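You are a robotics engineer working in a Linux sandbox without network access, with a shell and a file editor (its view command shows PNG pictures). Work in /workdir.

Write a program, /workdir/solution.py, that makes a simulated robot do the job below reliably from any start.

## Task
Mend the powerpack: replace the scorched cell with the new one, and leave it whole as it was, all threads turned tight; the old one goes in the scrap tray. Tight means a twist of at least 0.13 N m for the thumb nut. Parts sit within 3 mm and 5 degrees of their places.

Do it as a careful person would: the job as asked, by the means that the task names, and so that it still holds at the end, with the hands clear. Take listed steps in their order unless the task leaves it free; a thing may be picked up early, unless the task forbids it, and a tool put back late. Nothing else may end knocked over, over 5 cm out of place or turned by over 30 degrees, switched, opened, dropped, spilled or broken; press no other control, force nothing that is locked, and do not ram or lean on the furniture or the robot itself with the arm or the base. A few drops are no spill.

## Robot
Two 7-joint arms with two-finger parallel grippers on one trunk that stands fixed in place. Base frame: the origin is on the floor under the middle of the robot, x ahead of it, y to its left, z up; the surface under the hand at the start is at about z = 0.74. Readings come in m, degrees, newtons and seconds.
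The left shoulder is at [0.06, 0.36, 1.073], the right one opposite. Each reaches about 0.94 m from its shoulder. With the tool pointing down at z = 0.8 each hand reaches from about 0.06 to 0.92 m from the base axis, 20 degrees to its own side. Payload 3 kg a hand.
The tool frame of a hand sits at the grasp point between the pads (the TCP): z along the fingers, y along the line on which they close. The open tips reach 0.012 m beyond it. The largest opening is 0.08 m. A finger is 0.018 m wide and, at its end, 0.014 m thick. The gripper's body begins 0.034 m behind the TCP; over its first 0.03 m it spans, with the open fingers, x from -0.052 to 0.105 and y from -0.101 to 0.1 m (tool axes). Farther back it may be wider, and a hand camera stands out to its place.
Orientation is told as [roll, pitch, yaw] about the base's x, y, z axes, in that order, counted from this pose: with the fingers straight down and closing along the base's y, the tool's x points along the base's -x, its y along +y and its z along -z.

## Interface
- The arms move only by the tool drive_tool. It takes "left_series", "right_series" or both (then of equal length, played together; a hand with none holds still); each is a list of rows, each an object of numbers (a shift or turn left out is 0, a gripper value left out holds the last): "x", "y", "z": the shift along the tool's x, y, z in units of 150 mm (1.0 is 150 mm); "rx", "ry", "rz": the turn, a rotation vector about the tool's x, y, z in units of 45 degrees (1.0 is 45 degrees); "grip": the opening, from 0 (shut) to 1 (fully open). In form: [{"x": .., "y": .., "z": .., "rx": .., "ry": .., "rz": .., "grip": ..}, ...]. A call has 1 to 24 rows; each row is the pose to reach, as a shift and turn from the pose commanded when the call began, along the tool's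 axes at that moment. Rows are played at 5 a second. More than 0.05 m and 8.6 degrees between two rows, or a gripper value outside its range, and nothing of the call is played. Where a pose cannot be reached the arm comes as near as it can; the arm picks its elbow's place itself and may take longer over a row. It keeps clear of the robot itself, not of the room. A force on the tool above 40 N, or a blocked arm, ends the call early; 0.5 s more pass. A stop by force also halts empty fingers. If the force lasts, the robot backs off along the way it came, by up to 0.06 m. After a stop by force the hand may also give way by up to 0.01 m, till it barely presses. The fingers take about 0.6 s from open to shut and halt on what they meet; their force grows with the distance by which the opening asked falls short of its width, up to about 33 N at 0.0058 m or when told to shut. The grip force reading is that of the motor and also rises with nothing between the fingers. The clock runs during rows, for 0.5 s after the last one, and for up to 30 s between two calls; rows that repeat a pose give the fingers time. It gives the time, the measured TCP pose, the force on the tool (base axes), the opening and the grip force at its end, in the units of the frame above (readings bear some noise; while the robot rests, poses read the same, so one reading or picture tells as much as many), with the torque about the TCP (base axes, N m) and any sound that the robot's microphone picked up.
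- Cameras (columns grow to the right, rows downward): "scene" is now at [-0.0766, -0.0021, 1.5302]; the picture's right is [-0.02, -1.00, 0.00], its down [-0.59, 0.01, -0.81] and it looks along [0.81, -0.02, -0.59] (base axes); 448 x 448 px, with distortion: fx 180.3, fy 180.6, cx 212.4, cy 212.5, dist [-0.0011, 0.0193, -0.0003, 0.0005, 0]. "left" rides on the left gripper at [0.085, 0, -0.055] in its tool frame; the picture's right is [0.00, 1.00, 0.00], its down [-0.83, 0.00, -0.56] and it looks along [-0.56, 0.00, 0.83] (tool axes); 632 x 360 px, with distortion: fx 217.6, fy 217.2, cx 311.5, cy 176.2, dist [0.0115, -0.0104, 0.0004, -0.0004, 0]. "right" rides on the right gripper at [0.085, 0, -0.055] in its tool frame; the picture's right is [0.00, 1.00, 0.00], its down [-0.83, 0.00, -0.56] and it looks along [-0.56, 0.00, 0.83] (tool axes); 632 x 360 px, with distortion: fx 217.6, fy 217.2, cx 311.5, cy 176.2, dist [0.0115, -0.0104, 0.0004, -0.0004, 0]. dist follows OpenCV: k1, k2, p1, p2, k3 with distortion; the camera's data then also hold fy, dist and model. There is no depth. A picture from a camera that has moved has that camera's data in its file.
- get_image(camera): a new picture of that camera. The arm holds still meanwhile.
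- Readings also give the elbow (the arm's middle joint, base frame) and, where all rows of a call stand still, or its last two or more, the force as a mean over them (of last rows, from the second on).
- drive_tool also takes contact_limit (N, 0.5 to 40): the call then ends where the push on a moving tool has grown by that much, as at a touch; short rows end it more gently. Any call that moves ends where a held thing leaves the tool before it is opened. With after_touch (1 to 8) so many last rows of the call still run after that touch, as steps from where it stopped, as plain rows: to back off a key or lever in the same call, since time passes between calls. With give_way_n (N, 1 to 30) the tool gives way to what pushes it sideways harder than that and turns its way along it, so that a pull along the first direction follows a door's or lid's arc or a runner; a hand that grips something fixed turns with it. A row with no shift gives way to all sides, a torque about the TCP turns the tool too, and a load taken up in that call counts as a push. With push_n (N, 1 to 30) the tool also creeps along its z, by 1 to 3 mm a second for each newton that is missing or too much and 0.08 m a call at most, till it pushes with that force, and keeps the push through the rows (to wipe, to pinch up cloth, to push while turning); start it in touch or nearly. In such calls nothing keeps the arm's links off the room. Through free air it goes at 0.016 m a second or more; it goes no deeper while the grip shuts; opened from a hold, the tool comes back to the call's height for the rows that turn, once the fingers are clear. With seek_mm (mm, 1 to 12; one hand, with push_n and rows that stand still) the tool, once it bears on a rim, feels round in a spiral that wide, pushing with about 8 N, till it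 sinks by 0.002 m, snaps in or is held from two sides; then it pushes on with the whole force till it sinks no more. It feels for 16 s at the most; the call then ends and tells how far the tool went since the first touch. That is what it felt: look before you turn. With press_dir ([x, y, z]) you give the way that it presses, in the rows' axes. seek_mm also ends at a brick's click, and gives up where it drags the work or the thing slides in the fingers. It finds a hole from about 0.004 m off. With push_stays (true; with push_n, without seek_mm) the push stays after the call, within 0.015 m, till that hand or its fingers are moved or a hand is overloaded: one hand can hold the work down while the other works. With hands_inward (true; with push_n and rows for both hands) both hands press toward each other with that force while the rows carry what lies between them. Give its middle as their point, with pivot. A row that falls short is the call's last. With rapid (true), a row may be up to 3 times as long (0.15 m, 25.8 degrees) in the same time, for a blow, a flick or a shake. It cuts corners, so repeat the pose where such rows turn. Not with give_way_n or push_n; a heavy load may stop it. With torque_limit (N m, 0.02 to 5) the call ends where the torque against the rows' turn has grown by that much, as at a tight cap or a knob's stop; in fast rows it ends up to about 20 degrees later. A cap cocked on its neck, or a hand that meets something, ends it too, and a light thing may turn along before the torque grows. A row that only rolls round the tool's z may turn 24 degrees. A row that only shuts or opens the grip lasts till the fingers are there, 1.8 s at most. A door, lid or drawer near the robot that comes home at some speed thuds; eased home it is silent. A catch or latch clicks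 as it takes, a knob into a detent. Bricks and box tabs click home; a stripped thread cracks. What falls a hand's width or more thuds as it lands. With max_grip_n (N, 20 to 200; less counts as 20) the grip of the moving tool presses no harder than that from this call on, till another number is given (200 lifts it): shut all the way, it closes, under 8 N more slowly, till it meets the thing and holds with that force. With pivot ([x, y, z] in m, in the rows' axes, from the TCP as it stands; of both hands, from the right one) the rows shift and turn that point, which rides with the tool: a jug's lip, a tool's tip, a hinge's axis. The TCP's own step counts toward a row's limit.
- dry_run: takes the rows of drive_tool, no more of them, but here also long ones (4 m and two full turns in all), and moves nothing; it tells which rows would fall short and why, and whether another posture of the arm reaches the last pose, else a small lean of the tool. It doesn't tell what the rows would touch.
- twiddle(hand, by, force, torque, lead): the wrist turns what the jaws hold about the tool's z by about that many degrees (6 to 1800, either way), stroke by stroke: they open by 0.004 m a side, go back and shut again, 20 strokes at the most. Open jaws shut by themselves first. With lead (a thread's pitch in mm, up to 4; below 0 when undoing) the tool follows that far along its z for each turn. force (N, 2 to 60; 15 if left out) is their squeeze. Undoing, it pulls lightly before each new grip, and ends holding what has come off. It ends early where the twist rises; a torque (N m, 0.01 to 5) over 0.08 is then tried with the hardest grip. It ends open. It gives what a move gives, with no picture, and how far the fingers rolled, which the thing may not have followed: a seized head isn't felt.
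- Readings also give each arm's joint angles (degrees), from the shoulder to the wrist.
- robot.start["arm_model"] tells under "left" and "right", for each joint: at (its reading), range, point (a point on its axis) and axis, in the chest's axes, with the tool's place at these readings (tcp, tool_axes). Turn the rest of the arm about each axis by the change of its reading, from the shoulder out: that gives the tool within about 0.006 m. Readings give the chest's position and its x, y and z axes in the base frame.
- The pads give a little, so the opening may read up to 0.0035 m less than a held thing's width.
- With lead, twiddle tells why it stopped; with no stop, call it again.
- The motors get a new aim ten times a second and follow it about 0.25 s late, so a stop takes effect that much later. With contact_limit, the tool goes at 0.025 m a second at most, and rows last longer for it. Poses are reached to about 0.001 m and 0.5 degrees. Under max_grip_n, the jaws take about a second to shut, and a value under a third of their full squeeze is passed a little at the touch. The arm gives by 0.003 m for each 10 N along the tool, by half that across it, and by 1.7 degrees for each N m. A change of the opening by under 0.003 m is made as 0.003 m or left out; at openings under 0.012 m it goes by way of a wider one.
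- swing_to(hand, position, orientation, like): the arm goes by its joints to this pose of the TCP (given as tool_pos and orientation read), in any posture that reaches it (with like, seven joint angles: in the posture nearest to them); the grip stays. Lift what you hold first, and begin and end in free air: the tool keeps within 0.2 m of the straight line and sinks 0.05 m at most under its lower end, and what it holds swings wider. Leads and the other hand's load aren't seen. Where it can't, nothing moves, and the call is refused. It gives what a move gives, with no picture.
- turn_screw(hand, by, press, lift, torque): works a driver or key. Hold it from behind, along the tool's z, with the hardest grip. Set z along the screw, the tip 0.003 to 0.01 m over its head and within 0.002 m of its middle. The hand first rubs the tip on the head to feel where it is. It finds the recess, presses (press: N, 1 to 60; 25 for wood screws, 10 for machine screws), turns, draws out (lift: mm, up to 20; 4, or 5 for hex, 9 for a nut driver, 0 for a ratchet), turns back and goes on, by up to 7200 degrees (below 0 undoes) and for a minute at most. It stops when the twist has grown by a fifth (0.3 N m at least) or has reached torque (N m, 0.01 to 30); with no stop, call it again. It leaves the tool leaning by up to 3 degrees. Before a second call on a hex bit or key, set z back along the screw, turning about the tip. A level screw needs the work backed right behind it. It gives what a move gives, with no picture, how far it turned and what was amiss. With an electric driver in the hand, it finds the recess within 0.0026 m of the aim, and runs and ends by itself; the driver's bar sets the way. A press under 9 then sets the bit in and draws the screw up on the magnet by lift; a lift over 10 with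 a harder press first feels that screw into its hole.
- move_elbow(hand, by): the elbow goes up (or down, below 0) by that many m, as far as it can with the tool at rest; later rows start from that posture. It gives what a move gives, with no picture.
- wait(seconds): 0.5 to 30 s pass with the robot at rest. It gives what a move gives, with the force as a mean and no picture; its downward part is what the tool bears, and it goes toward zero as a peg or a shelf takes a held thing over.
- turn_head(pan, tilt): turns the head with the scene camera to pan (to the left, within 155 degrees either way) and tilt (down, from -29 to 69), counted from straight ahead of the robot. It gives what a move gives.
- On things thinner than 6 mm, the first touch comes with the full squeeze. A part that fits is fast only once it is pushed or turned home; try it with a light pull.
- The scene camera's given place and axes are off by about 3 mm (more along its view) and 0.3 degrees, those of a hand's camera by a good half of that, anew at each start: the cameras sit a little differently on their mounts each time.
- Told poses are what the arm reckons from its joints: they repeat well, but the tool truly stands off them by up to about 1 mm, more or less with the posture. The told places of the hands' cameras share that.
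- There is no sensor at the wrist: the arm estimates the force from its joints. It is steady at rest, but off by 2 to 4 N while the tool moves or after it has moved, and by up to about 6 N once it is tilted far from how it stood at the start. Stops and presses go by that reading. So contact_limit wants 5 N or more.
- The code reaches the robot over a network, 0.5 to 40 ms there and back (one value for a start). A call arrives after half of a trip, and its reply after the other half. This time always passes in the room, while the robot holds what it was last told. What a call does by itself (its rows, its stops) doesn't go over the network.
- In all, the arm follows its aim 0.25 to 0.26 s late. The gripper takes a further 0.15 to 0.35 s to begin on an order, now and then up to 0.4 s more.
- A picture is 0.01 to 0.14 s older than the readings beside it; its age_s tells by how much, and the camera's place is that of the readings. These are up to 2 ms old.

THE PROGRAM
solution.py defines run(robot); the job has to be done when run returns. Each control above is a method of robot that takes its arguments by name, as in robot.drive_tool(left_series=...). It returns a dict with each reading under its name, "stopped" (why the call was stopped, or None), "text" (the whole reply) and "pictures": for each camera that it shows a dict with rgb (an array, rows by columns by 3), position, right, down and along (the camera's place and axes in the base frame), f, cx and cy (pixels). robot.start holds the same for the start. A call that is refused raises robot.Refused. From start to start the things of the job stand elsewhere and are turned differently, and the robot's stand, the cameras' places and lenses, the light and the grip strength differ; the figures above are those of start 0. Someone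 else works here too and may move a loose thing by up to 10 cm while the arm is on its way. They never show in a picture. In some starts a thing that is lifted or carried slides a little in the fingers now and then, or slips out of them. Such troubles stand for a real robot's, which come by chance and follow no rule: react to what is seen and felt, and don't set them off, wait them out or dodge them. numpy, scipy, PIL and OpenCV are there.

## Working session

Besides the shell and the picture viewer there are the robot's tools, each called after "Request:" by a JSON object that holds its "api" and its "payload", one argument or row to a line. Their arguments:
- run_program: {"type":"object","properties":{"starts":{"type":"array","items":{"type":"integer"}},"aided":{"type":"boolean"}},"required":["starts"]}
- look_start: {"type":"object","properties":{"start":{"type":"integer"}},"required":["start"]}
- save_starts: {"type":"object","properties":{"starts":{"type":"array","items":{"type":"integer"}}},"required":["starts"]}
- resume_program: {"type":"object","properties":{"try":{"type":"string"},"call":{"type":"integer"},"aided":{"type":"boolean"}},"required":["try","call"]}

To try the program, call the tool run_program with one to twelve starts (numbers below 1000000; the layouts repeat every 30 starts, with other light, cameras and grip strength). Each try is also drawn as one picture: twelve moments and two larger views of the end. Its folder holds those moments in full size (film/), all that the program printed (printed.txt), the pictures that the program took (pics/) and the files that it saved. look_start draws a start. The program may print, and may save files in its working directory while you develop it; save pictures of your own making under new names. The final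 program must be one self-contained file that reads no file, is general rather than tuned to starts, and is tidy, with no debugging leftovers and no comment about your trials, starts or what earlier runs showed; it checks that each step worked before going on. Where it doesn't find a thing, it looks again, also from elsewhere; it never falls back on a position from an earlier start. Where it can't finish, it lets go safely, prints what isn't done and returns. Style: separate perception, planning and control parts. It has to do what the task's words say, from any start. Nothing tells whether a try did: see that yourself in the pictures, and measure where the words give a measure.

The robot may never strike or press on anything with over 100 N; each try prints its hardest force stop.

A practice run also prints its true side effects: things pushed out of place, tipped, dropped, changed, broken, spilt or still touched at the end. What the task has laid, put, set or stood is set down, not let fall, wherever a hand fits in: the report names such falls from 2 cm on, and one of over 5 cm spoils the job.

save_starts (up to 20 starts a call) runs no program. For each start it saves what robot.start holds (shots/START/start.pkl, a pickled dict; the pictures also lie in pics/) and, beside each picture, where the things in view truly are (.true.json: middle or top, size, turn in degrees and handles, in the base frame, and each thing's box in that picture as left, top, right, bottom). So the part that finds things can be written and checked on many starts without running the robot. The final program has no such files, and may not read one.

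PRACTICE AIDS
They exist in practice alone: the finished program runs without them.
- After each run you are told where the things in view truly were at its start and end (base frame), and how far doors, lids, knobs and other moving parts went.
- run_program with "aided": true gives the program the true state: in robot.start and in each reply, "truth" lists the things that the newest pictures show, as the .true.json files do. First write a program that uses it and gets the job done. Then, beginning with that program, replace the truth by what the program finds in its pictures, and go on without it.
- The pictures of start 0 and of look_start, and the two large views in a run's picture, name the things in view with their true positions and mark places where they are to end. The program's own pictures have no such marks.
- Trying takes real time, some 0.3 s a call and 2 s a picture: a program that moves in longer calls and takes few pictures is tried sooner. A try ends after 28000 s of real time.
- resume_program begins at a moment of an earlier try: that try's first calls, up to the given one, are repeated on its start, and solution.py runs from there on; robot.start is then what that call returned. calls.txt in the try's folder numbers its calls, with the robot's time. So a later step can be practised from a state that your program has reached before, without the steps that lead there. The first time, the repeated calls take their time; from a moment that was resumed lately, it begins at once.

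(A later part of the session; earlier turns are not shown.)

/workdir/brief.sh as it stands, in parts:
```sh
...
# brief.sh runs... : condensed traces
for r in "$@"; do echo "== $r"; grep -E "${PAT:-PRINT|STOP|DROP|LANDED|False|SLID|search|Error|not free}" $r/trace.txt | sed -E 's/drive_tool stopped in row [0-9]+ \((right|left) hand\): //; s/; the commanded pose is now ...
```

View /workdir/v/a.png

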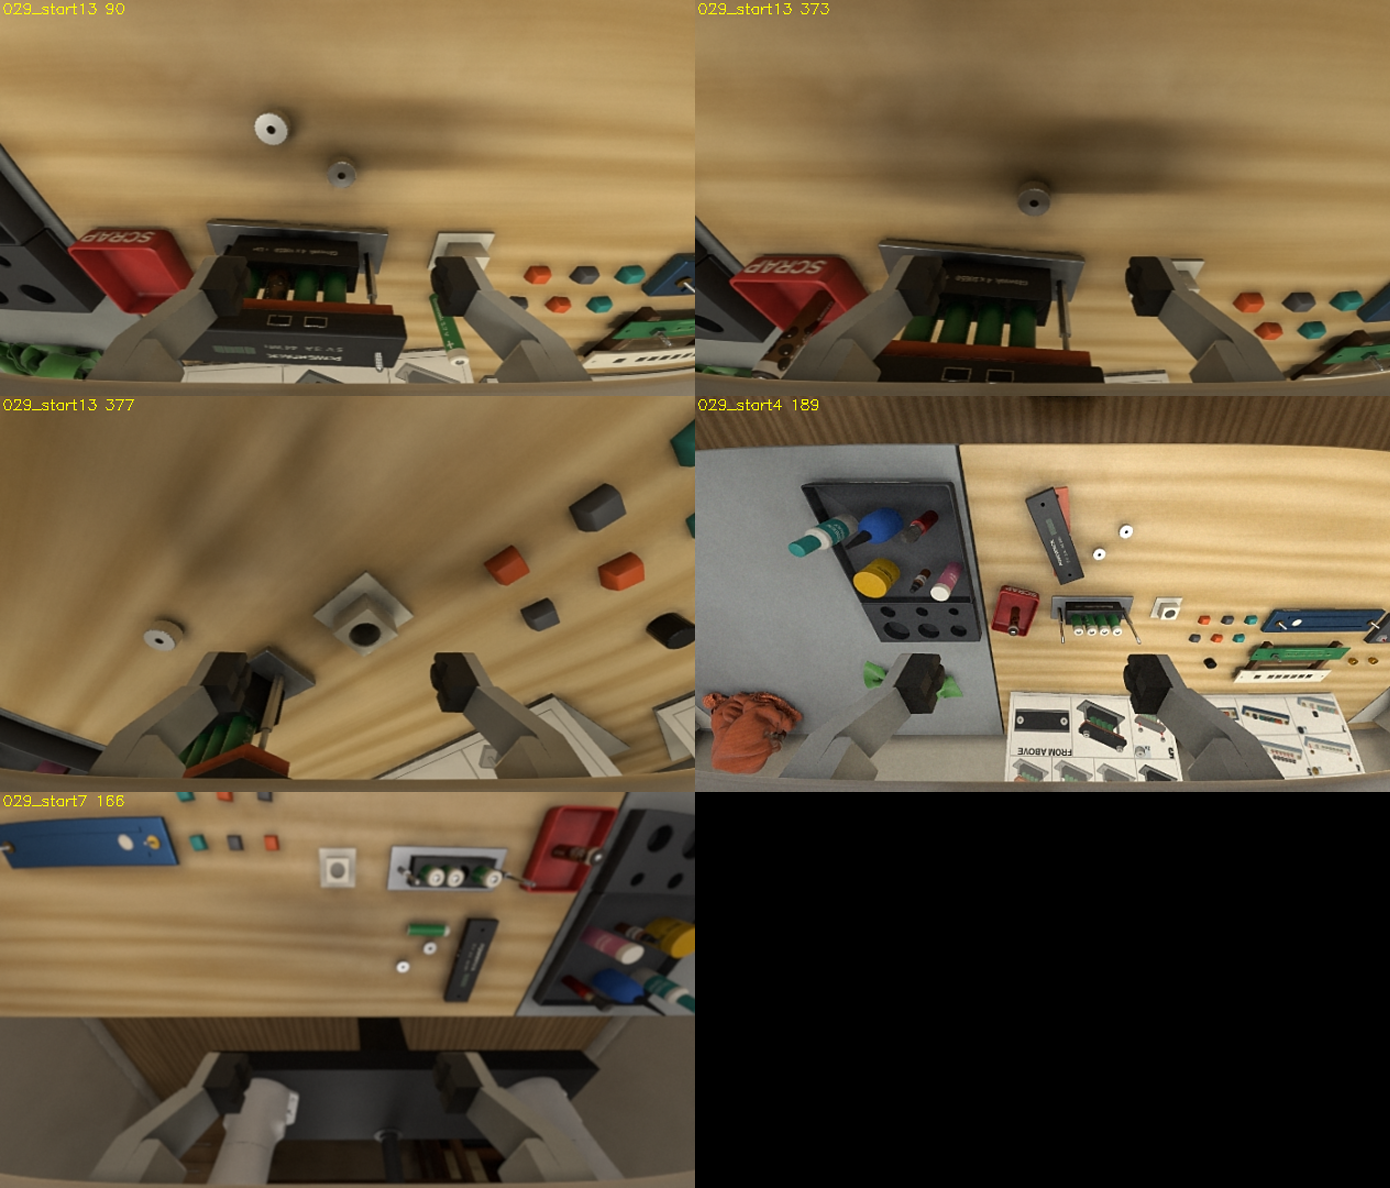

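```bash
cd /workdir && for s in 1 2 9 13; do echo "== $s"; grep -B3 -A5 "left the fingers" runs/029_start$s/trace.txt | grep -E "take|STOP|PRINT|sight|pack|touch|hold" | sed -E 's/drive_tool stopped in row [0-9]+ \((right|left) hand\): //; s/; the commanded pose is now[a-z ]*//; s/\.0\b//g; s/  +/ /g' | cut -c1-150; done; grep -h "sight.*False" runs/029_start{0,1,2,5,6,8,9,10,11}/trace.txt | cut -c1-120 | head; sed -n '/#247 replace_nut/,/#291/p' runs/029_start11/trace.txt | cut -c8-130
```

```text
== 1
 483.2 #73 take r 0.0201 [0.1 0.1 -13.5 | 0.5 -0 0] hand 0 261
 490 #76 STOP the held thing left the tool[0.3598, -0.0671, 0.9034] [-0.3, 0.1, 0.4] 0
 491.1 PRINT While trying to take the second thumb nut off: the thumb nut has left the fingers.
 496 #80 pack [559.4 -43.8 740 | 0 0 86.6] lid {} true [0.559, -0.044, 0.79] yaw -93 tilt 0
 505 #84 sight thumb nut True [373.3 -61.9 740 | 0 0 0] true [0.373, -0.062, 0.746] yaw -109 tilt 0
 514.6 #89 take r 0.0434 [0.1 -0 -13.4 | -0 0.2 0] hand -0 86
== 2
 684.5 #226 take r 0.0483 [0 0 -13.3 | -0 0.1 -0] hand -0 -19
 687.1 #228 STOP the held thing left the tool[0.4645, 0.0194, 0.842] [-1.1, 0.7, 1.6] 0
 688.4 PRINT While trying to put the lid back: the lid has left the fingers.
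 692.1 #233 pack [610.8 -45.2 740 | 0 0 90.5] frame {} true [0.611, -0.045, 0.79] yaw -90 tilt 0
 696.7 #236 sight lid True [465.3 23.9 740 | 0 0 -10.3] true [0.466, 0.023, 0.747] yaw 169 tilt 0
 720.4 #252 hold same [-0.3 -0 -12.9 | -0 -0.1 -0] centre [610.4 -44.9 872.9] true [0.611, -0.045, 0.873] yaw -78 tilt 0
 726.4 #257 touch 31.7 over 820.9 [610.3 -44.3 852.6 | -0.2 0.1 90.5]
 727.3 #259 hold SLID [0 0.4 -13.1 | 0 0 7.4] centre [609.7 -44.4 849.7] true [0.61, -0.045, 0.85] yaw -83 tilt 0
 733.4 PRINT While trying to put the lid back: the lid has left the fingers.
 738.8 #266 pack [611.1 -44.6 740 | 0 0 90.7] lid {} true [0.611, -0.045, 0.79] yaw -90 tilt 0
 743 #269 sight thumb nut True [491.1 -47.1 740 | 0 0 0] true [0.491, -0.047, 0.746] yaw -177 tilt 0
 750 #275 take r 0.0203 [-0.1 -0 -13.2 | -0 0.2 0] hand -0 30
 754.8 #278 STOP the held thing left the tool[0.51, -0.0459, 0.903] [-1.1, -0.1, 0.9] 0
 755.9 PRINT While trying to screw the first thumb nut on: the thumb nut has left the fingers.
 759.5 #282 pack [610.7 -45.1 740 | 0 0 90.7] lid {} true [0.611, -0.045, 0.79] yaw -90 tilt 0
 768.6 #286 sight thumb nut True [505.6 -48.7 740 | 0 0 0] true [0.506, -0.047, 0.746] yaw -115 tilt 0
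== 9
 627.4 #178 take r 0.0446 [0 -0 -13.4 | 0 -0 0] hand 0 -19
 638.6 #187 hold SLID [-2.9 -0.3 -14 | 0 0.4 4] centre [ 365.3 -108.2 786.6] true [0.365, -0.109, 0.787] yaw -175 tilt 0
 643.8 PRINT While trying to see how the work stands: the lid has left the fingers.
 648.2 #194 pack [511.8 6.6 740 | 0 0 91.2] oooo {} true [0.513, 0.007, 0.79] yaw -89 tilt 0
 656.1 #198 sight lid True [369 -108.7 740 | 0 0 0.5] true [0.368, -0.109, 0.747] yaw -180 tilt 0
== 13
 610.9 #174 STOP the held thing left the tool[0.5885, 0.1507, 0.9491] [-1.9, -1, -1.9] 0
 612 PRINT While trying to put the new cell in: the new cell has left the fingers.
 616.3 #178 pack [506.7 5.5 740 | 0 0 86] o-oo {} true [0.507, 0.005, 0.79] yaw -94 tilt 0
 624.4 #182 sight new cell True [595.8 155.6 748.8 | 0 -90 216.1] true [0.622, 0.176, 0.749] yaw 126 tilt 90
1151.8   #323 sight powerpack False [612.4 -95.8 740.0 | 0.0 0.0 90.1] true [0.558, -0.074, 0.79] yaw -143.0 tilt 0
 734.9   #254 sight thumb nut False [444.2 52.0 740.0 | 0.0 0.0 0.0] true [0.444, 0.052, 0.746] yaw 179.0 tilt 0
1189.0   #353 sight powerpack False [513.8 5.5 740.0 | 0.0 0.0 90.5] true [0.512, 0.006, 0.79] yaw -92.0 tilt 0
#247 replace_nut -1
#247 pick_up thumb nut None
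  #250 sight thumb nut True [444.0 59.5 740.0 | 0.0 0.0 0.0] true [0.444, 0.059, 0.746] yaw -174.0 tilt 0
  #255 take r 0.0199 [-0.6 0.0 -14.2 | -0.0 -0.3 -0.0] hand 0 30
#256 seat [-63.0 0.0 95.0 | 0.0 0.0 0.0] 0.099 0.002
  #262 hold same [-0.6 0.0 -14.2 | -0.0 -0.3 -0.0] centre [563.3  -7.6 871.6] true [0.563, -0.007, 0.872] yaw -113.0 tilt 0
  #267 touch 10.4 over 842.2 [563.9 -6.8 852.6 | 0.1 0.2 90.3]
  #269 hold same [-0.6 0.0 -14.2 | -0.0 -0.3 -0.0] centre [564.   -7.6 849.9] true [0.563, -0.007, 0.85] yaw -113.0 tilt 0
  #274 touch 11.5 over 842.2 [563.2 -5.8 853.7 | 0.0 0.6 90.3]
  #276 hold same [-0.6 0.0 -14.2 | -0.0 -0.3 -0.0] centre [563.1  -6.7 848.8] true [0.563, -0.006, 0.849] yaw -113.0 tilt 0
  #281 touch 11.4 over 842.2 [562.6 -6.2 853.6 | 0.0 0.1 90.3]
  #283 hold same [-0.6 0.0 -14.2 | -0.0 -0.3 -0.0] centre [562.4  -6.8 849.4] true [0.562, -0.006, 0.849] yaw -113.0 tilt 0
  #288 touch 6.6 over 842.2 [562.2 -7.7 848.8 | 0.0 0.6 90.3]
  #291 twiddle 1080.0 0.12 -> 1080.0 [0.5587, -0.0105, 0.8463] [-0.4, 0.2, -89.9] None
```

```bash
cd /workdir && wc -l src/*.py && cat mk.sh && cat src/00_head.py src/10_geometry.py
```

```text
   20 src/00_head.py
  328 src/10_geometry.py
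  287 src/20_percept.py
  199 src/30_plan.py
  158 src/40_control.py
  438 src/50_job.py
 1430 total
#!/bin/sh
cd /workdir; cat src/*.py > solution.py
[ "$1" = dev ] && cat dev/hook.py $2 >> solution.py
python3 -m py_compile solution.py && wc -l solution.py
"""Replace the scorched cell of the powerpack and close the pack again.

Parts of this file:
  geometry    poses, and the sizes, shapes and colours of the things
  perception  finds the things in the pictures of the hand cameras
  planning    chooses free places and ways to hold the hand
  control     moves the arms and works the fingers
  the job     the steps in their order, each with its check
"""

import copy
from collections import Counter
from functools import partial
from itertools import product

import cv2
import numpy as np
from scipy import ndimage
from scipy.spatial.transform import Rotation

# ======================================================================== geometry
# Lengths are in m and angles in degrees. A pose is [x, y, z, roll, pitch, yaw]. A thing's own frame
# has its origin in the middle of its underside and x along its length. A hand's frame has its origin
# at the TCP, z from the fingertips toward the wrist, and the camera on the side of -x.

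TABLE = 0.74
ENDS = (-1, 1)
STUD_X, STUD_TOP = 0.063, 0.099
SOCKET_X = (-0.0338, -0.0113, 0.0113, 0.0338)
SOCKET_FLOOR, HOLDER_TOP = 0.008, 0.030
CELL_RADIUS, CELL_NECK, CELL_TOP = 0.0088, 0.058, 0.065
FRAME_SEAT, FRAME_HEIGHT = 0.066, 0.009
LID_SEAT, LID_HEIGHT = 0.075, 0.015
NUT_SEAT, NUT_HEIGHT, NUT_RADIUS = 0.090, 0.013, 0.01025
TRAY_FLOOR = 0.004
THREAD_PITCH, THREAD_LENGTH = 0.0008, 0.005


def turned(roll, pitch, yaw):
    """The rotation by these angles about the x, y and z axes, in that order."""
    angles = np.radians([roll, pitch, yaw])
    (cr, cp, cy), (sr, sp, sy) = np.cos(angles), np.sin(angles)
    return np.array([[cy * cp, cy * sp * sr - sy * cr, cy * sp * cr + sy * sr],
                     [sy * cp, sy * sp * sr + cy * cr, sy * sp * cr - cy * sr],
                     [-sp, cp * sr, cp * cr]])


def nearest_turn(angle, wanted, period):
    """The angle, changed by whole periods so that it lies nearest to the wanted one."""
    return angle + period * np.round((wanted - angle) / period)


def at(x=0.0, y=0.0, z=0.0, roll=0.0, pitch=0.0, yaw=0.0):
    return np.array([x, y, z, roll, pitch, yaw], float)


def to_base(pose, points):
    """Points given in the frame of the pose, in the frame in which the pose is given."""
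    return np.asarray(points, float) @ turned(*pose[3:]).T + pose[:3]


def to_own(pose, points):
    return (np.asarray(points, float) - pose[:3]) @ turned(*pose[3:])


def pose_of(position, axes):
    roll, pitch, yaw = np.degrees([np.arctan2(axes[2, 1], axes[2, 2]), np.arcsin(np.clip(-axes[2, 0], -1, 1)),
                                   np.arctan2(axes[1, 0], axes[0, 0])])
    return at(*position, roll, pitch, nearest_turn(yaw, 90, 360))


def compose(frame, pose):
    """A pose given in the frame, in the frame in which that is given."""
    return pose_of(to_base(frame, pose[:3]), turned(*frame[3:]) @ turned(*pose[3:]))


def relative(frame, pose):
    return pose_of(to_own(frame, pose[:3]), turned(*frame[3:]).T @ turned(*pose[3:]))


def apart(one, other):
    """The level distance of two poses or places."""
    return np.linalg.norm(np.asarray(one)[..., :2] - np.asarray(other)[..., :2], axis=-1)


def unit(vectors):
    return vectors / np.maximum(np.linalg.norm(vectors, axis=-1, keepdims=True), 1e-12)


def lattice(xs, ys, zs):
    return np.stack(np.meshgrid(xs, ys, zs, indexing="ij"), axis=-1).reshape(-1, 3)


def ring(radius, z, x=0.0, count=12):
    angle = np.linspace(0, 2 * np.pi, count, endpoint=False)
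    return np.stack([x + radius * np.cos(angle), radius * np.sin(angle), np.full(count, z)], axis=1)


def border(length, width, z, count=28):
    """Points all round a level rectangle."""
    steps = np.linspace(0, 2 * (length + width), count, endpoint=False)
    corners = np.cumsum([0, length, width, length, width])
    x, y = np.interp(steps, corners, [-1, 1, 1, -1, -1]), np.interp(steps, corners, [-1, -1, 1, 1, -1])
    return np.stack([x * length / 2, y * width / 2, np.full(count, z)], axis=1)


class Solid:
    """A part of a thing. Its `trait` is what it has more of than its surroundings in a picture
    (None: it only hides others); `rim` uses the edge of its top instead of its silhouette."""

    SPACING = 0.002

    def __init__(self, x, low, high, trait, rim):
        self.x, self.low, self.high, self.trait, self.rim = x, low, high, trait, rim

    @staticmethod
    def _span(start, ray, low, high):
        ray = np.where(np.abs(ray) < 1e-9, 1e-9, ray)
        a, b = (low - start) / ray, (high - start) / ray
        return np.minimum(a, b), np.maximum(a, b)

    def hides(self, eye, points, margin):
        """Which points lie behind this solid, grown by the margin."""
        ray = points - eye
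        enter, leave = self._span(eye[2], ray[:, 2], self.low - margin, self.high + margin)
        side_enter, side_leave = self._side_span(eye[:2] - (self.x, 0.0), ray[:, :2], margin)
        enter, leave = np.maximum(enter, side_enter), np.minimum(leave, side_leave)
        return (enter < leave) & (leave > 0) & (enter < 1 - 2 * abs(margin) / np.linalg.norm(ray, axis=1))


class Box(Solid):
    def __init__(self, length, width, low, high, trait, rim=False, rounding=0.0):
        super().__init__(0.0, low, high, trait, rim)
        self.half = np.array([length, width, high - low]) / 2
        self.rounding = rounding
        self.hull = lattice([-length / 2, length / 2], [-width / 2, width / 2], [low, high])

    def _side_span(self, start, ray, margin):
        enter, leave = self._span(start, ray, -self.half[:2] - margin, self.half[:2] + margin)
        return enter.max(axis=1), leave.min(axis=1)

    def outline(self, eye):
        """Points of the outline as seen from the eye, its direction there and the way outward."""
        middle, core, axes = np.array([0.0, 0.0, (self.low + self.high) / 2]), self.half - self.rounding, np.eye(3)
        strokes = []
        for along, a, b in ((0, 1, 2), (1, 0, 2), (2, 0, 1)):
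            steps = np.arange(-core[along] + self.SPACING, core[along] - self.SPACING / 2, self.SPACING)
            for sign_a, sign_b in ((1, 1), (1, -1), (-1, 1), (-1, -1)):
                face_a, face_b = sign_a * axes[a], sign_b * axes[b]
                corner = middle + core * (face_a + face_b)
                if self.rim:
                    wanted, outward = b == 2 and sign_b > 0, face_a
                else:
                    wanted, outward = (face_a @ (eye - corner)) * (face_b @ (eye - corner)) < 0, face_a + face_b
                if wanted and len(steps):
                    points = corner + steps[:, None] * axes[along]
                    normal = unit(np.cross(axes[along], eye - points))
                    normal *= np.sign(normal @ outward)[:, None]
                    strokes.append((points + self.rounding * normal, np.tile(axes[along], (len(steps), 1)), normal))
        return [np.concatenate(column) for column in zip(*strokes)]


class Drum(Solid):
    def __init__(self, x, radius, low, high, trait, rim=False):
        super().__init__(x, low, high, trait, rim)
        self.radius = radius
        self.hull = np.concatenate([ring(radius, low, x), ring(radius, high, x)])

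    def _side_span(self, start, ray, margin):
        a, b = np.maximum((ray ** 2).sum(axis=1), 1e-12), ray @ start
        root = np.sqrt(np.maximum(b * b - a * (start @ start - (self.radius + margin) ** 2), 0.0))
        return (-b - root) / a, (-b + root) / a

    def outline(self, eye):
        """Points of the outline as seen from the eye, its direction there and the way outward."""
        axis, up = np.array([self.x, 0.0, 0.0]), np.array([0.0, 0.0, 1.0])
        angle = np.linspace(0, 2 * np.pi, max(12, int(8 * self.radius / self.SPACING)), endpoint=False)
        spoke = np.stack([np.cos(angle), np.sin(angle), 0 * angle], axis=1)
        facing = spoke @ (eye - axis) > self.radius
        strokes = []
        for height, end_seen in ((self.high, eye[2] > self.high), (self.low, eye[2] < self.low)):
            wanted = np.full(len(angle), height == self.high) if self.rim else facing != end_seen
            strokes.append((axis + self.radius * spoke[wanted] + height * up, np.cross(up, spoke[wanted]), spoke[wanted]))
        distance = np.linalg.norm((eye - axis)[:2])
        if not self.rim and distance > self.radius:
            heights = np.arange(self.low + self.SPACING, self.high - self.SPACING / 2, self.SPACING)
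            for sign in (-1, 1):
                side = np.arctan2(eye[1], eye[0] - self.x) + sign * np.arccos(self.radius / distance)
                normal = np.tile([np.cos(side), np.sin(side), 0.0], (len(heights), 1))
                strokes.append((axis + self.radius * normal + heights[:, None] * up, np.tile(up, (len(heights), 1)), normal))
        return [np.concatenate(column) for column in zip(*strokes)]


def nut_shape(x=0.0, low=0.0, trait="grey"):
    top = low + NUT_HEIGHT
    return [Drum(x, NUT_RADIUS, low, top, trait, rim=True), Drum(x, 0.0024, top, top, "dark", rim=True)]


def cell_shape(x=0.0, low=0.0, scorched=False, trait="grey"):
    return [Drum(x, CELL_RADIUS, low + 0.001, low + CELL_NECK, "dark" if scorched else "green"),
            Drum(x, CELL_RADIUS, low + CELL_NECK, low + CELL_TOP, "dark" if scorched else trait, rim=scorched)]


def frame_shape(low=0.0):
    return [Box(0.146, 0.034, low, low + FRAME_HEIGHT, "red")]


def lid_shape(low=0.0):
    return [Box(0.1563, 0.044, low - 0.001, low + LID_HEIGHT, "dark", rounding=0.0019)]


def end_marks(colour, least, length, width, z):
    """Marks just inside both ends of a level rectangle."""
    return [(colour, least, lattice(end * (length / 2 - np.array([0.004, 0.008])), np.linspace(-0.4, 0.4, 5) * width, [z]))
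            for end in ENDS]


class Thing:
    """A thing of the job. Its pose is where it was last seen on the table; None while it is in a hand
    or on the pack. It is `lost` as long as it has to be looked for.

    period    the turn after which it has the same outline; 0 if it is round
    rests     (height of its origin, pitch) for each way in which it may lie on the table
    shape     its solids
    marks     (colour, least share, points): what a picture has to show where it is
    width     its size between the fingers
    hold_at   the height of the TCP over its underside when it is held
    waist     the height over its underside at which it is held if it has fallen over"""

    period, hold_at = 0, 0.0135
    rests = ((TABLE, 0.0),)

    def __init__(self, name):
        self.name, self.pose, self.lost = name, None, False

    @property
    def hull(self):
        return np.concatenate([solid.hull for solid in self.shape])

    @property
    def relief(self):
        """The corners of each block that a hand has to keep out of."""
        return [solid.hull for solid in self.shape]

    def moved_to(self, pose):
        twin = copy.copy(self)
        twin.pose = pose
        return twin

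    def states(self):
        """The thing in each state in which it may be met."""
        return [self]


class Nut(Thing):
    width = 2 * NUT_RADIUS
    shape = nut_shape()
    marks = (("pale", 0.6, ring(0.0068, NUT_HEIGHT)), ("no pale", 0.5, ring(0.018, 0.009)))


class Cell(Thing):
    width, hold_at, waist = 2 * CELL_RADIUS, 0.063, 0.05
    rests = ((TABLE, 0.0), (TABLE + CELL_RADIUS, -90.0))

    def __init__(self, name, scorched=False):
        super().__init__(name)
        self.shape = cell_shape(scorched=scorched)
        sleeve = np.concatenate([ring(0.005, z, count=4) for z in (0.006, 0.018, 0.03)])
        cap = lattice([0.003, 0.006], [-0.003, 0.0, 0.003], [0.0625])
        self.marks = (("brown" if scorched else "green", 0.35, sleeve), ("no ground" if scorched else "pale", 0.25, cap),
                      ("ground", 0.3, ring(0.018, 0.02)))


class Frame(Thing):
    period, width = 180, 0.034
    shape = frame_shape()
    marks = (("orange", 0.7, border(0.10, 0.026, FRAME_HEIGHT, 10)), *end_marks("orange", 0.5, 0.146, 0.034, FRAME_HEIGHT),
             ("no orange", 0.7, border(0.17, 0.06, FRAME_HEIGHT, 14)))


class Lid(Thing):
    """Its lettering is on the side of its +x. The frame may cling to it and then lies under it."""

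    period, width = 180, 0.044
    rests = ((TABLE, 0.0), (TABLE + FRAME_HEIGHT, 0.0))
    shape = lid_shape()
    marks = (("dark", 0.7, border(0.10, 0.034, LID_HEIGHT, 10)), *end_marks("dark", 0.6, 0.156, 0.044, LID_HEIGHT),
             ("wood", 0.4, border(0.18, 0.07, LID_HEIGHT, 14)))
    LETTERING = lattice(np.linspace(0.004, 0.036, 17), np.linspace(-0.011, 0.011, 12), [LID_HEIGHT])


class Tray(Thing):
    period = 180
    shape = [Box(0.100, 0.075, 0.0, 0.025, "red", rounding=0.002)]
    relief = [lattice([-0.05, 0.05], [-0.0375, 0.0375], [TRAY_FLOOR]),
              *(lattice([end * 0.05], [-0.0375, 0.0375], [0.025]) for end in ENDS),
              *(lattice([-0.05, 0.05], [end * 0.0375], [0.025]) for end in ENDS)]
    marks = (("red", 0.5, border(0.05, 0.04, 0.015, 8)), ("red", 0.6, border(0.09, 0.065, 0.025)),
             ("no red", 0.5, border(0.116, 0.091, 0.025)))

    def contains(self, thing, pose):
        middle = to_own(self.pose, to_base(pose, thing.hull).mean(axis=0))
        return abs(middle[0]) < 0.045 and abs(middle[1]) < 0.033


class Pack(Thing):
    """The powerpack with what is on it: `cells` tells for each filled socket whether its cell is
    scorched, `nuts` for each end with a nut how high that stands above its seat."""

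    period = 180

    def __init__(self, name):
        super().__init__(name)
        self.frame = self.lid = True
        self.cells, self.nuts = dict.fromkeys(range(len(SOCKET_X)), False), dict.fromkeys(ENDS, 0.0)

    def states(self):
        """With the lid on top, with the frame on top, and open."""
        states = [copy.copy(self) for _ in range(3)]
        for state, (lid, frame) in zip(states, ((True, self.frame), (False, True), (False, False))):
            state.lid, state.frame, state.nuts = lid, frame, {}
        return states

    @property
    def shape(self):
        solids = [Box(0.154, 0.0546, 0.0, SOCKET_FLOOR, "pale", rim=True), Box(0.104, 0.030, SOCKET_FLOOR, HOLDER_TOP, "dark")]
        for end in ENDS:
            solids += [Drum(end * STUD_X, 0.0045, SOCKET_FLOOR, 0.045, None), Drum(end * STUD_X, 0.0025, 0.045, STUD_TOP, None)]
        for socket, scorched in self.cells.items():
            solids += cell_shape(SOCKET_X[socket], SOCKET_FLOOR, scorched, None if self.frame else "pale")
        for end, rise in self.nuts.items():
            solids += nut_shape(end * STUD_X, NUT_SEAT + rise, "pale")
        if self.lid:
            return solids + [Box(0.146, 0.034, FRAME_SEAT, LID_SEAT, None)] + lid_shape(LID_SEAT)
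        return solids + (frame_shape(FRAME_SEAT) if self.frame else [])

    @property
    def marks(self):
        plate = end_marks("no ground", 0.6, 0.154, 0.054, SOCKET_FLOOR)
        if self.lid:
            nuts = [("pale", 0.4, ring(0.0068, NUT_SEAT + NUT_HEIGHT + rise, end * STUD_X, 8)) for end, rise in self.nuts.items()]
            return [("dark", 0.7, border(0.08, 0.034, NUT_SEAT, 10)), *nuts, *end_marks("dark", 0.25, 0.156, 0.05, NUT_SEAT),
                    ("wood", 0.15, border(0.18, 0.07, NUT_SEAT, 14)), *plate]
        if self.frame:
            return [("orange", 0.6, border(0.10, 0.026, LID_SEAT, 10)), *end_marks("orange", 0.4, 0.146, 0.034, LID_SEAT), *plate]
        tops = [ring(0.006, SOCKET_FLOOR + CELL_TOP, SOCKET_X[socket], 6) for socket, scorched in self.cells.items() if not scorched]
        return [("no wood", 0.75, border(0.10, 0.04, SOCKET_FLOOR, 10)), ("pale", 0.4, np.concatenate(tops)), *plate]
```

```bash
cd /workdir && cat src/20_percept.py
```

```text
# ====================================================================== perception


def ramp(values, low, high):
    return np.clip((values - low) / (high - low), 0.0, 1.0)


class View:
    """One picture of a hand camera, taken with the hand at `frame`. `mount` is the shift and the turn,
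    in its own axes, by which the camera is off its told place on the hand."""

    EYE = np.array([-0.085, 0.0, 0.055])
    AXES = np.array([[0.0, 1.0, 0.0], [0.82687, 0.0, 0.56239], [0.56239, 0.0, -0.82687]])

    def __init__(self, picture, frame, mount, gap):
        self.frame, self.mount = frame.copy(), mount.copy()
        self.focal = np.array([picture["f"], picture.get("fy", picture["f"])])
        self.centre = np.array([picture["cx"], picture["cy"]]) - 0.5
        self.lens = picture.get("dist", [0.0] * 5)
        rgb = np.asarray(picture["rgb"], np.float32)
        self.clear = self._beside_fingers(rgb.shape[:2], gap)
        self._read_colours(rgb)

    def _beside_fingers(self, size, gap):
        clear = np.ones(size, np.uint8)
        inner = gap / 2 * self.focal[0] / 0.118 - 5
        for side in (-1, 1):
            corners = np.array([(inner, 52), (inner + 58, 52), (inner + 175, 190), (inner + 20, 190), (inner, 125)])
            cv2.fillPoly(clear, [np.int32(self.centre + corners * (side, 1))], 0)
        clear[:2], clear[-14:], clear[:, :2], clear[:, -2:] = 0, 0, 0, 0
        return clear.astype(np.float32)

    def _read_colours(self, rgb):
        """Traits (for edges) and shares from 0 to 1 (for areas), with the wood as the colour standard."""
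        smooth = cv2.GaussianBlur(rgb, (0, 0), 0.7)
        r, g, b = np.log(smooth + 8).transpose(2, 0, 1)
        wood = (r - g > 0.05) & (r - g < 0.4) & (g - b > 0.2) & (g - b < 0.8) & (g > np.log(70)) & (self.clear > 0)
        if wood.mean() > 0.03:
            smooth *= np.array([190.0, 156.0, 103.0], np.float32) / np.median(smooth[wood], axis=0)
        red, green, blue = smooth.transpose(2, 0, 1)
        r, g, b = np.log(smooth + 8).transpose(2, 0, 1)
        self.traits = {"dark": -red, "pale": 1.5 * blue - 0.6 * red, "green": 1.6 * (green - 0.8 * red - 0.2 * blue),
                       "red": 1.5 * (red - 1.25 * green), "grey": -150 * np.ptp([r, g, b], axis=0)}
        brightest = smooth.max(axis=2)
        self.shares = {
            "dark": ramp(brightest, 115, 85) * ramp(r - g, 0.45, 0.3) * ramp(g - r, 0.3, 0.15),
            "pale": ramp(blue, 65, 95) * ramp(r - b, 0.38, 0.22) * ramp(np.abs(r - g), 0.25, 0.15),
            "green": ramp(g - r, -0.04, 0.1) * ramp(g - b, 0.1, 0.22),
            "red": ramp(r - g, 0.5, 0.75) * ramp(g - b, 0.45, 0.3),
            "orange": ramp(r - g, 0.44, 0.56) * ramp(g - b, 0.24, 0.34),
            "brown": ramp(brightest, 115, 90) * ramp(r - g, 0.15, 0.28) * ramp(g - b, 0.1, 0.25),
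            "wood": ramp(r - g, 0.04, 0.1) * ramp(r - g, 0.42, 0.34) * ramp(g - b, 0.16, 0.24) * ramp(g - b, 0.85, 0.75)
            * ramp(green, 50, 65),
        }
        self.shares["ground"] = np.maximum(self.shares["wood"], self.shares["red"])
        self.shares["table"] = self.shares["wood"] * ramp(green, 90, 100)

    def in_hand(self):
        """The same view, in the frame of the hand."""
        twin = copy.copy(self)
        twin.frame = at()
        return twin

    def without(self, points):
        """The same view, less what lies within the outline of these points."""
        twin = copy.copy(self)
        twin.clear = self.clear * ~self.silhouette(points, 4)
        return twin

    def placed(self, change=0.0):
        """The camera's place and its axes (as rows), with a change of its mount."""
        mount = self.mount + change
        return to_base(self.frame, self.EYE + mount[:3] @ self.AXES), turned(*mount[3:]) @ self.AXES @ turned(*self.frame[3:]).T

    def project(self, points, change=0.0):
        eye, axes = self.placed(change)
        local = (points - eye) @ axes.T
        depth = np.maximum(local[..., 2], 1e-4)
        x, y = np.clip(local[..., 0] / depth, -1.7, 1.7), np.clip(local[..., 1] / depth, -1.1, 1.1)
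        k1, k2, p1, p2, k3 = self.lens
        r2 = x * x + y * y
        radial = 1 + r2 * (k1 + r2 * (k2 + r2 * k3))
        bent = np.stack([x * radial + 2 * p1 * x * y + p2 * (r2 + 2 * x * x),
                         y * radial + p1 * (r2 + 2 * y * y) + 2 * p2 * x * y], axis=-1)
        return bent * self.focal + self.centre

    @staticmethod
    def sample(image, pixels):
        if pixels.size == 0:
            return np.zeros(pixels.shape[:-1], np.float32)
        grid = pixels.astype(np.float32).reshape(pixels.shape[0], -1, 2)
        return cv2.remap(image, grid, None, cv2.INTER_LINEAR, borderValue=0).reshape(pixels.shape[:-1])

    def share(self, colour, points):
        """How much of a colour (or "no" colour) shows at each set of points; nan where most are out of view."""
        u, v = np.moveaxis(np.rint(self.project(points)).astype(int), -1, 0)
        pixels = np.clip(v, 0, self.clear.shape[0] - 1), np.clip(u, 0, self.clear.shape[1] - 1)
        seen = self.clear[pixels]
        share = (self.shares[colour.split()[-1]][pixels] * seen).sum(axis=-1) / np.maximum(seen.sum(axis=-1), 1)
        return np.where(seen.mean(axis=-1) > 0.45, 1 - share if colour.startswith("no ") else share, np.nan)

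    def silhouette(self, points, grown=0):
        """The pixels within the outline of these points, grown by so many."""
        mask = np.zeros(self.clear.shape, np.uint8)
        cv2.fillConvexPoly(mask, cv2.convexHull(np.int32(np.rint(self.project(points) * 8))), 1, shift=3)
        return cv2.dilate(mask, cv2.getStructuringElement(cv2.MORPH_ELLIPSE, (2 * grown + 1,) * 2)) > 0

    def halo(self, points):
        """How much bare ground shows just outside the outline of these points."""
        around = self.silhouette(points, 5) & ~self.silhouette(points, 2) & (self.clear > 0)
        return float(self.shares["ground"][around].mean()) if around.any() else 0.0


class Edges:
    """The outline of a shape in one view, and where the picture shows it within `reach` pixels."""

    FAINT, STRONG = 3.0, 12.0

    def __init__(self, view, shape, pose, change, reach):
        self.view = view
        eye = view.placed(change)[0]
        own_eye = to_own(pose, eye)
        found = []
        for solid in (solid for solid in shape if solid.trait):
            points, along, outward = solid.outline(own_eye)
            seen = np.ones(len(points), bool)
            for other in (other for other in shape if other is not solid and other.high > other.low):
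                seen &= ~other.hides(own_eye, points, 0.0008 if solid.high <= other.low + 1e-6 or other.trait is None else -0.0003)
            pixels, ahead, beside = (view.project(to_base(pose, points + 1e-4 * way), change) for way in (0, along, outward))
            normal = unit((ahead - pixels)[:, ::-1] * (1, -1))
            normal *= np.sign((normal * (beside - pixels)).sum(axis=1))[:, None]
            seen &= view.sample(view.clear, pixels) > 0.99
            length = np.linalg.norm(ahead - pixels, axis=1) * Solid.SPACING / 1e-4
            offset, strength = self._search(view.traits[solid.trait], pixels[seen], normal[seen], reach)
            found.append((points[seen], pixels[seen], normal[seen], offset, strength, np.clip(length[seen] / 2, 0.1, 1.0)))
        self.points, self.pixels, self.normal, self.offset, self.strength, self.size = map(np.concatenate, zip(*found))

    def _search(self, trait, pixels, normal, reach):
        steps = np.arange(-reach - 1.5, reach + 1.6, 0.5)
        line = pixels[:, None] + steps[:, None] * normal[:, None]
        aside = normal[:, None, ::-1] * (1, -1)
        inside = self.view.sample(self.view.clear, line) > 0.99
        profile = sum(self.view.sample(trait, line + shift * aside) for shift in (-1, 0, 1)) / 3
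        fall = (profile[:, :-4] - profile[:, 4:]) / 2 * (inside[:, :-4] & inside[:, 4:])
        steps = steps[2:-2]
        peak = (fall[:, 1:-1] >= fall[:, :-2]) & (fall[:, 1:-1] > fall[:, 2:])
        merit = np.sqrt(np.maximum(fall[:, 1:-1], 0)) * peak * (1 - 0.5 * (steps[1:-1] / reach) ** 2)
        best, rows = merit.argmax(axis=1) + 1, np.arange(len(pixels))
        before, top, after = (fall[rows, best + shift] for shift in (-1, 0, 1))
        offset = steps[best] + 0.25 * (before - after) / np.minimum(before - 2 * top + after, -1e-6)
        return np.clip(offset, -reach, reach), ramp(top, self.FAINT, self.STRONG) * (merit[rows, best - 1] > 0)

    def misfit(self, pose, change):
        moved = self.view.project(to_base(pose, self.points), change) - self.pixels
        return (moved * self.normal).sum(axis=1) - self.offset


class Fit:
    """The pose at which a shape's outline lies on the edges of the views.

    `free` tells how far each part of the pose may be from the guess, `mount_free` the same for the
    camera's mount. `support` is the share of the outline that the pictures bear out."""

    FLAT = (0.02, 0.02, 0, 0, 0, 20)
    ROUND = (0.02, 0.02, 0, 0, 0, 0)
    NUDGE = np.array([1e-4] * 3 + [0.02] * 3 + [1e-4] * 3 + [0.02] * 3)

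    def __init__(self, views, shape, guess, free=FLAT, mount_free=(0,) * 6, reaches=(9, 6, 4, 3, 2)):
        start = np.concatenate([guess, np.zeros(6)])
        spread = np.concatenate([free, mount_free]).astype(float)
        state, used = start.copy(), np.flatnonzero(spread)
        for reach in (*reaches, None):
            edges = [Edges(view, shape, state[:6], state[6:], reach or 2) for view in views]
            strength, size = (np.concatenate([getattr(e, name) for e in edges]) for name in ("strength", "size"))

            def misfit(values):
                return np.concatenate([e.misfit(values[:6], values[6:]) for e in edges])

            error = misfit(state)
            if reach is None or not len(error) or not len(used):
                continue
            slopes = np.stack([(misfit(state + self.NUDGE * np.eye(12)[k]) - error) / self.NUDGE[k] for k in used], axis=1)
            slopes, off, step = slopes * spread[used], (state - start)[used] / spread[used], np.zeros(len(used))
            for width in reach * np.array([2.0, 1.2, 0.8, 0.6, 0.6]):
                weight = strength * size * np.clip(1 - ((error + slopes @ step) / width) ** 2, 0, 1) ** 2
                weighted = slopes.T * weight
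                step = -np.linalg.solve(weighted @ slopes + np.eye(len(used)), weighted @ error + off)
            state[used] += step * spread[used]
        self.pose, self.mount_change, self.edges = state[:6], state[6:], edges
        self.seen = float(size.sum())
        self.support = float((size * np.sqrt(strength) * (np.abs(error) < 1.2)).sum() / max(self.seen, 8.0))


def marked_poses(view, thing, places, count=4):
    """The best few poses over these places of the table at which the view shows the thing's marks."""
    marks, best = thing.marks, []
    colour, least, points = marks[0]
    anchor = np.array([0.0, 0.0, points[:, 2].mean()])
    for height, pitch in thing.rests:
        level = height + (turned(0.0, pitch, 0.0) @ anchor)[2]
        anchors = np.column_stack([places, np.full(len(places), level)])
        anchors = anchors[view.share(colour, anchors[:, None] + points[::3] * 0.3 - anchor * 0.3) >= least / 2]
        period, found, kept = 360 if pitch else thing.period, [], []
        for yaw in np.arange(0, period, 7.5) if period else [0.0]:
            axes = turned(0.0, pitch, yaw)
            origins, score = anchors - axes @ anchor, np.zeros(len(anchors))
            for mark_colour, mark_least, mark_points in marks:
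                share = view.share(mark_colour, origins[:, None] + mark_points @ axes.T)
                origins, score = origins[share >= mark_least], (score + share)[share >= mark_least]
            found += [(score[k], at(*origins[k], 0.0, pitch, yaw)) for k in np.argsort(-score)[:60]]
        for _, pose in sorted(found, key=lambda entry: -entry[0]):
            if len(kept) < count and all(apart(pose, other) > 0.009 for other in kept):
                kept.append(pose)
        best += kept
    return best


def recognise(view, thing, guess, reaches=(9, 6, 4, 3, 2)):
    """How surely the view shows the thing near the guessed pose (0: not at all), and its pose there."""
    fit = Fit([view], thing.shape, guess, Fit.FLAT if thing.period or guess[4] else Fit.ROUND, reaches=reaches)
    short = any(view.share(colour, to_base(fit.pose, points)) < least for colour, least, points in thing.marks)
    halo = view.halo(to_base(fit.pose, thing.hull))
    return (0.0 if short or fit.seen < 8 or halo < 0.3 else fit.support * np.sqrt(halo)), fit.pose


def detect(view, thing, places):
    """The surest sight of the thing over these places, as `recognise` gives it."""
    sights = [recognise(view, state, guess, (6, 4, 3, 2)) for state in thing.states() for guess in marked_poses(view, state, places)]
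    return max(sights, key=lambda sight: sight[0] * (0.85 if sight[1][4] else 1.0), default=(0.0, None))


def read_pack(view, pack):
    """The pack as the view shows it at its pose, with what is on it."""
    seen = max(pack.states(), key=lambda state: recognise(view, state, pack.pose, (3, 2))[0])
    if seen.lid:
        rises = {end: read_nut(view, pack.pose, end) for end in ENDS}
        seen.nuts = {end: rise for end, rise in rises.items() if rise is not None}
    elif not seen.frame:
        seen.cells = read_sockets(view, pack.pose)
    seen.pose = Fit([view], seen.shape, pack.pose, reaches=(3, 2)).pose
    return seen


def read_nut(view, pack_pose, end):
    """How high the nut at this end stands above its seat; None if there is none."""
    seat = compose(pack_pose, at(end * STUD_X, 0.0, NUT_SEAT))
    fit = Fit([view], nut_shape(trait="pale"), seat + at(z=0.003), (0.0004, 0.0004, 0.01, 0, 0, 0), reaches=(6, 4, 3, 2))
    there = fit.support > 0.4 and view.share("pale", to_base(fit.pose, ring(0.0068, NUT_HEIGHT))) > 0.5
    return fit.pose[2] - seat[2] if there else None


def read_sockets(view, pack_pose):
    """For each socket that holds a cell, whether that is scorched."""
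    cells = {}
    for socket, x in enumerate(SOCKET_X):
        core = to_base(pack_pose, lattice([x - 0.003, x, x + 0.003], [0.0], np.linspace(0.026, 0.04, 6)))
        top = to_base(pack_pose, ring(0.006, SOCKET_FLOOR + CELL_TOP, x))
        if view.share("green", core) > 0.3 and view.share("pale", top) > 0.4:
            cells[socket] = False
        elif view.share("brown", core) > 0.35:
            cells[socket] = True
    return cells


def frame_shows(view, pack_pose):
    """Whether a low view from the side shows the frame under the lid."""
    side = np.sign(to_own(pack_pose, view.placed()[0])[1]) * Frame.width / 2
    bands = [lattice(np.linspace(-0.06, 0.06, 25), [side], [FRAME_SEAT + z]) for z in (0.0, 0.0015, 0.003, 0.0045)]
    return np.nanmax(view.share("orange", to_base(pack_pose, np.array(bands)))) > 0.3


def lettered_way(view, lid_pose):
    """The lid's pose, turned so that the lettering is on the side of its +x."""
    ways = [lid_pose, compose(lid_pose, at(yaw=180))]
    return max(ways, key=lambda pose: view.sample(view.traits["pale"], view.project(to_base(pose, Lid.LETTERING))).mean())


def read_hold(view, thing, hold):
    """The pose of a held thing in the frame of the hand: the former one, unless it has clearly slid."""
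    firm = (0.0003, 0.0005, 0.0002, 0, 0, 0)
    free = (0.004, 0.0005, 0.003, 0.5, 5, 2) if thing.period else (0.0003, 0.0005, 0.004, 0, 0, 0)
    stayed = Fit([view.in_hand()], thing.shape, hold, firm, reaches=(2,))
    slid = Fit([view.in_hand()], thing.shape, hold, free, reaches=(16, 11, 7, 4, 3, 2))
    moved = np.abs(to_base(slid.pose, thing.hull) - to_base(hold, thing.hull)).max()
    return slid.pose if moved > 0.0015 and slid.support > max(stayed.support + 0.15, 0.45) else hold
```

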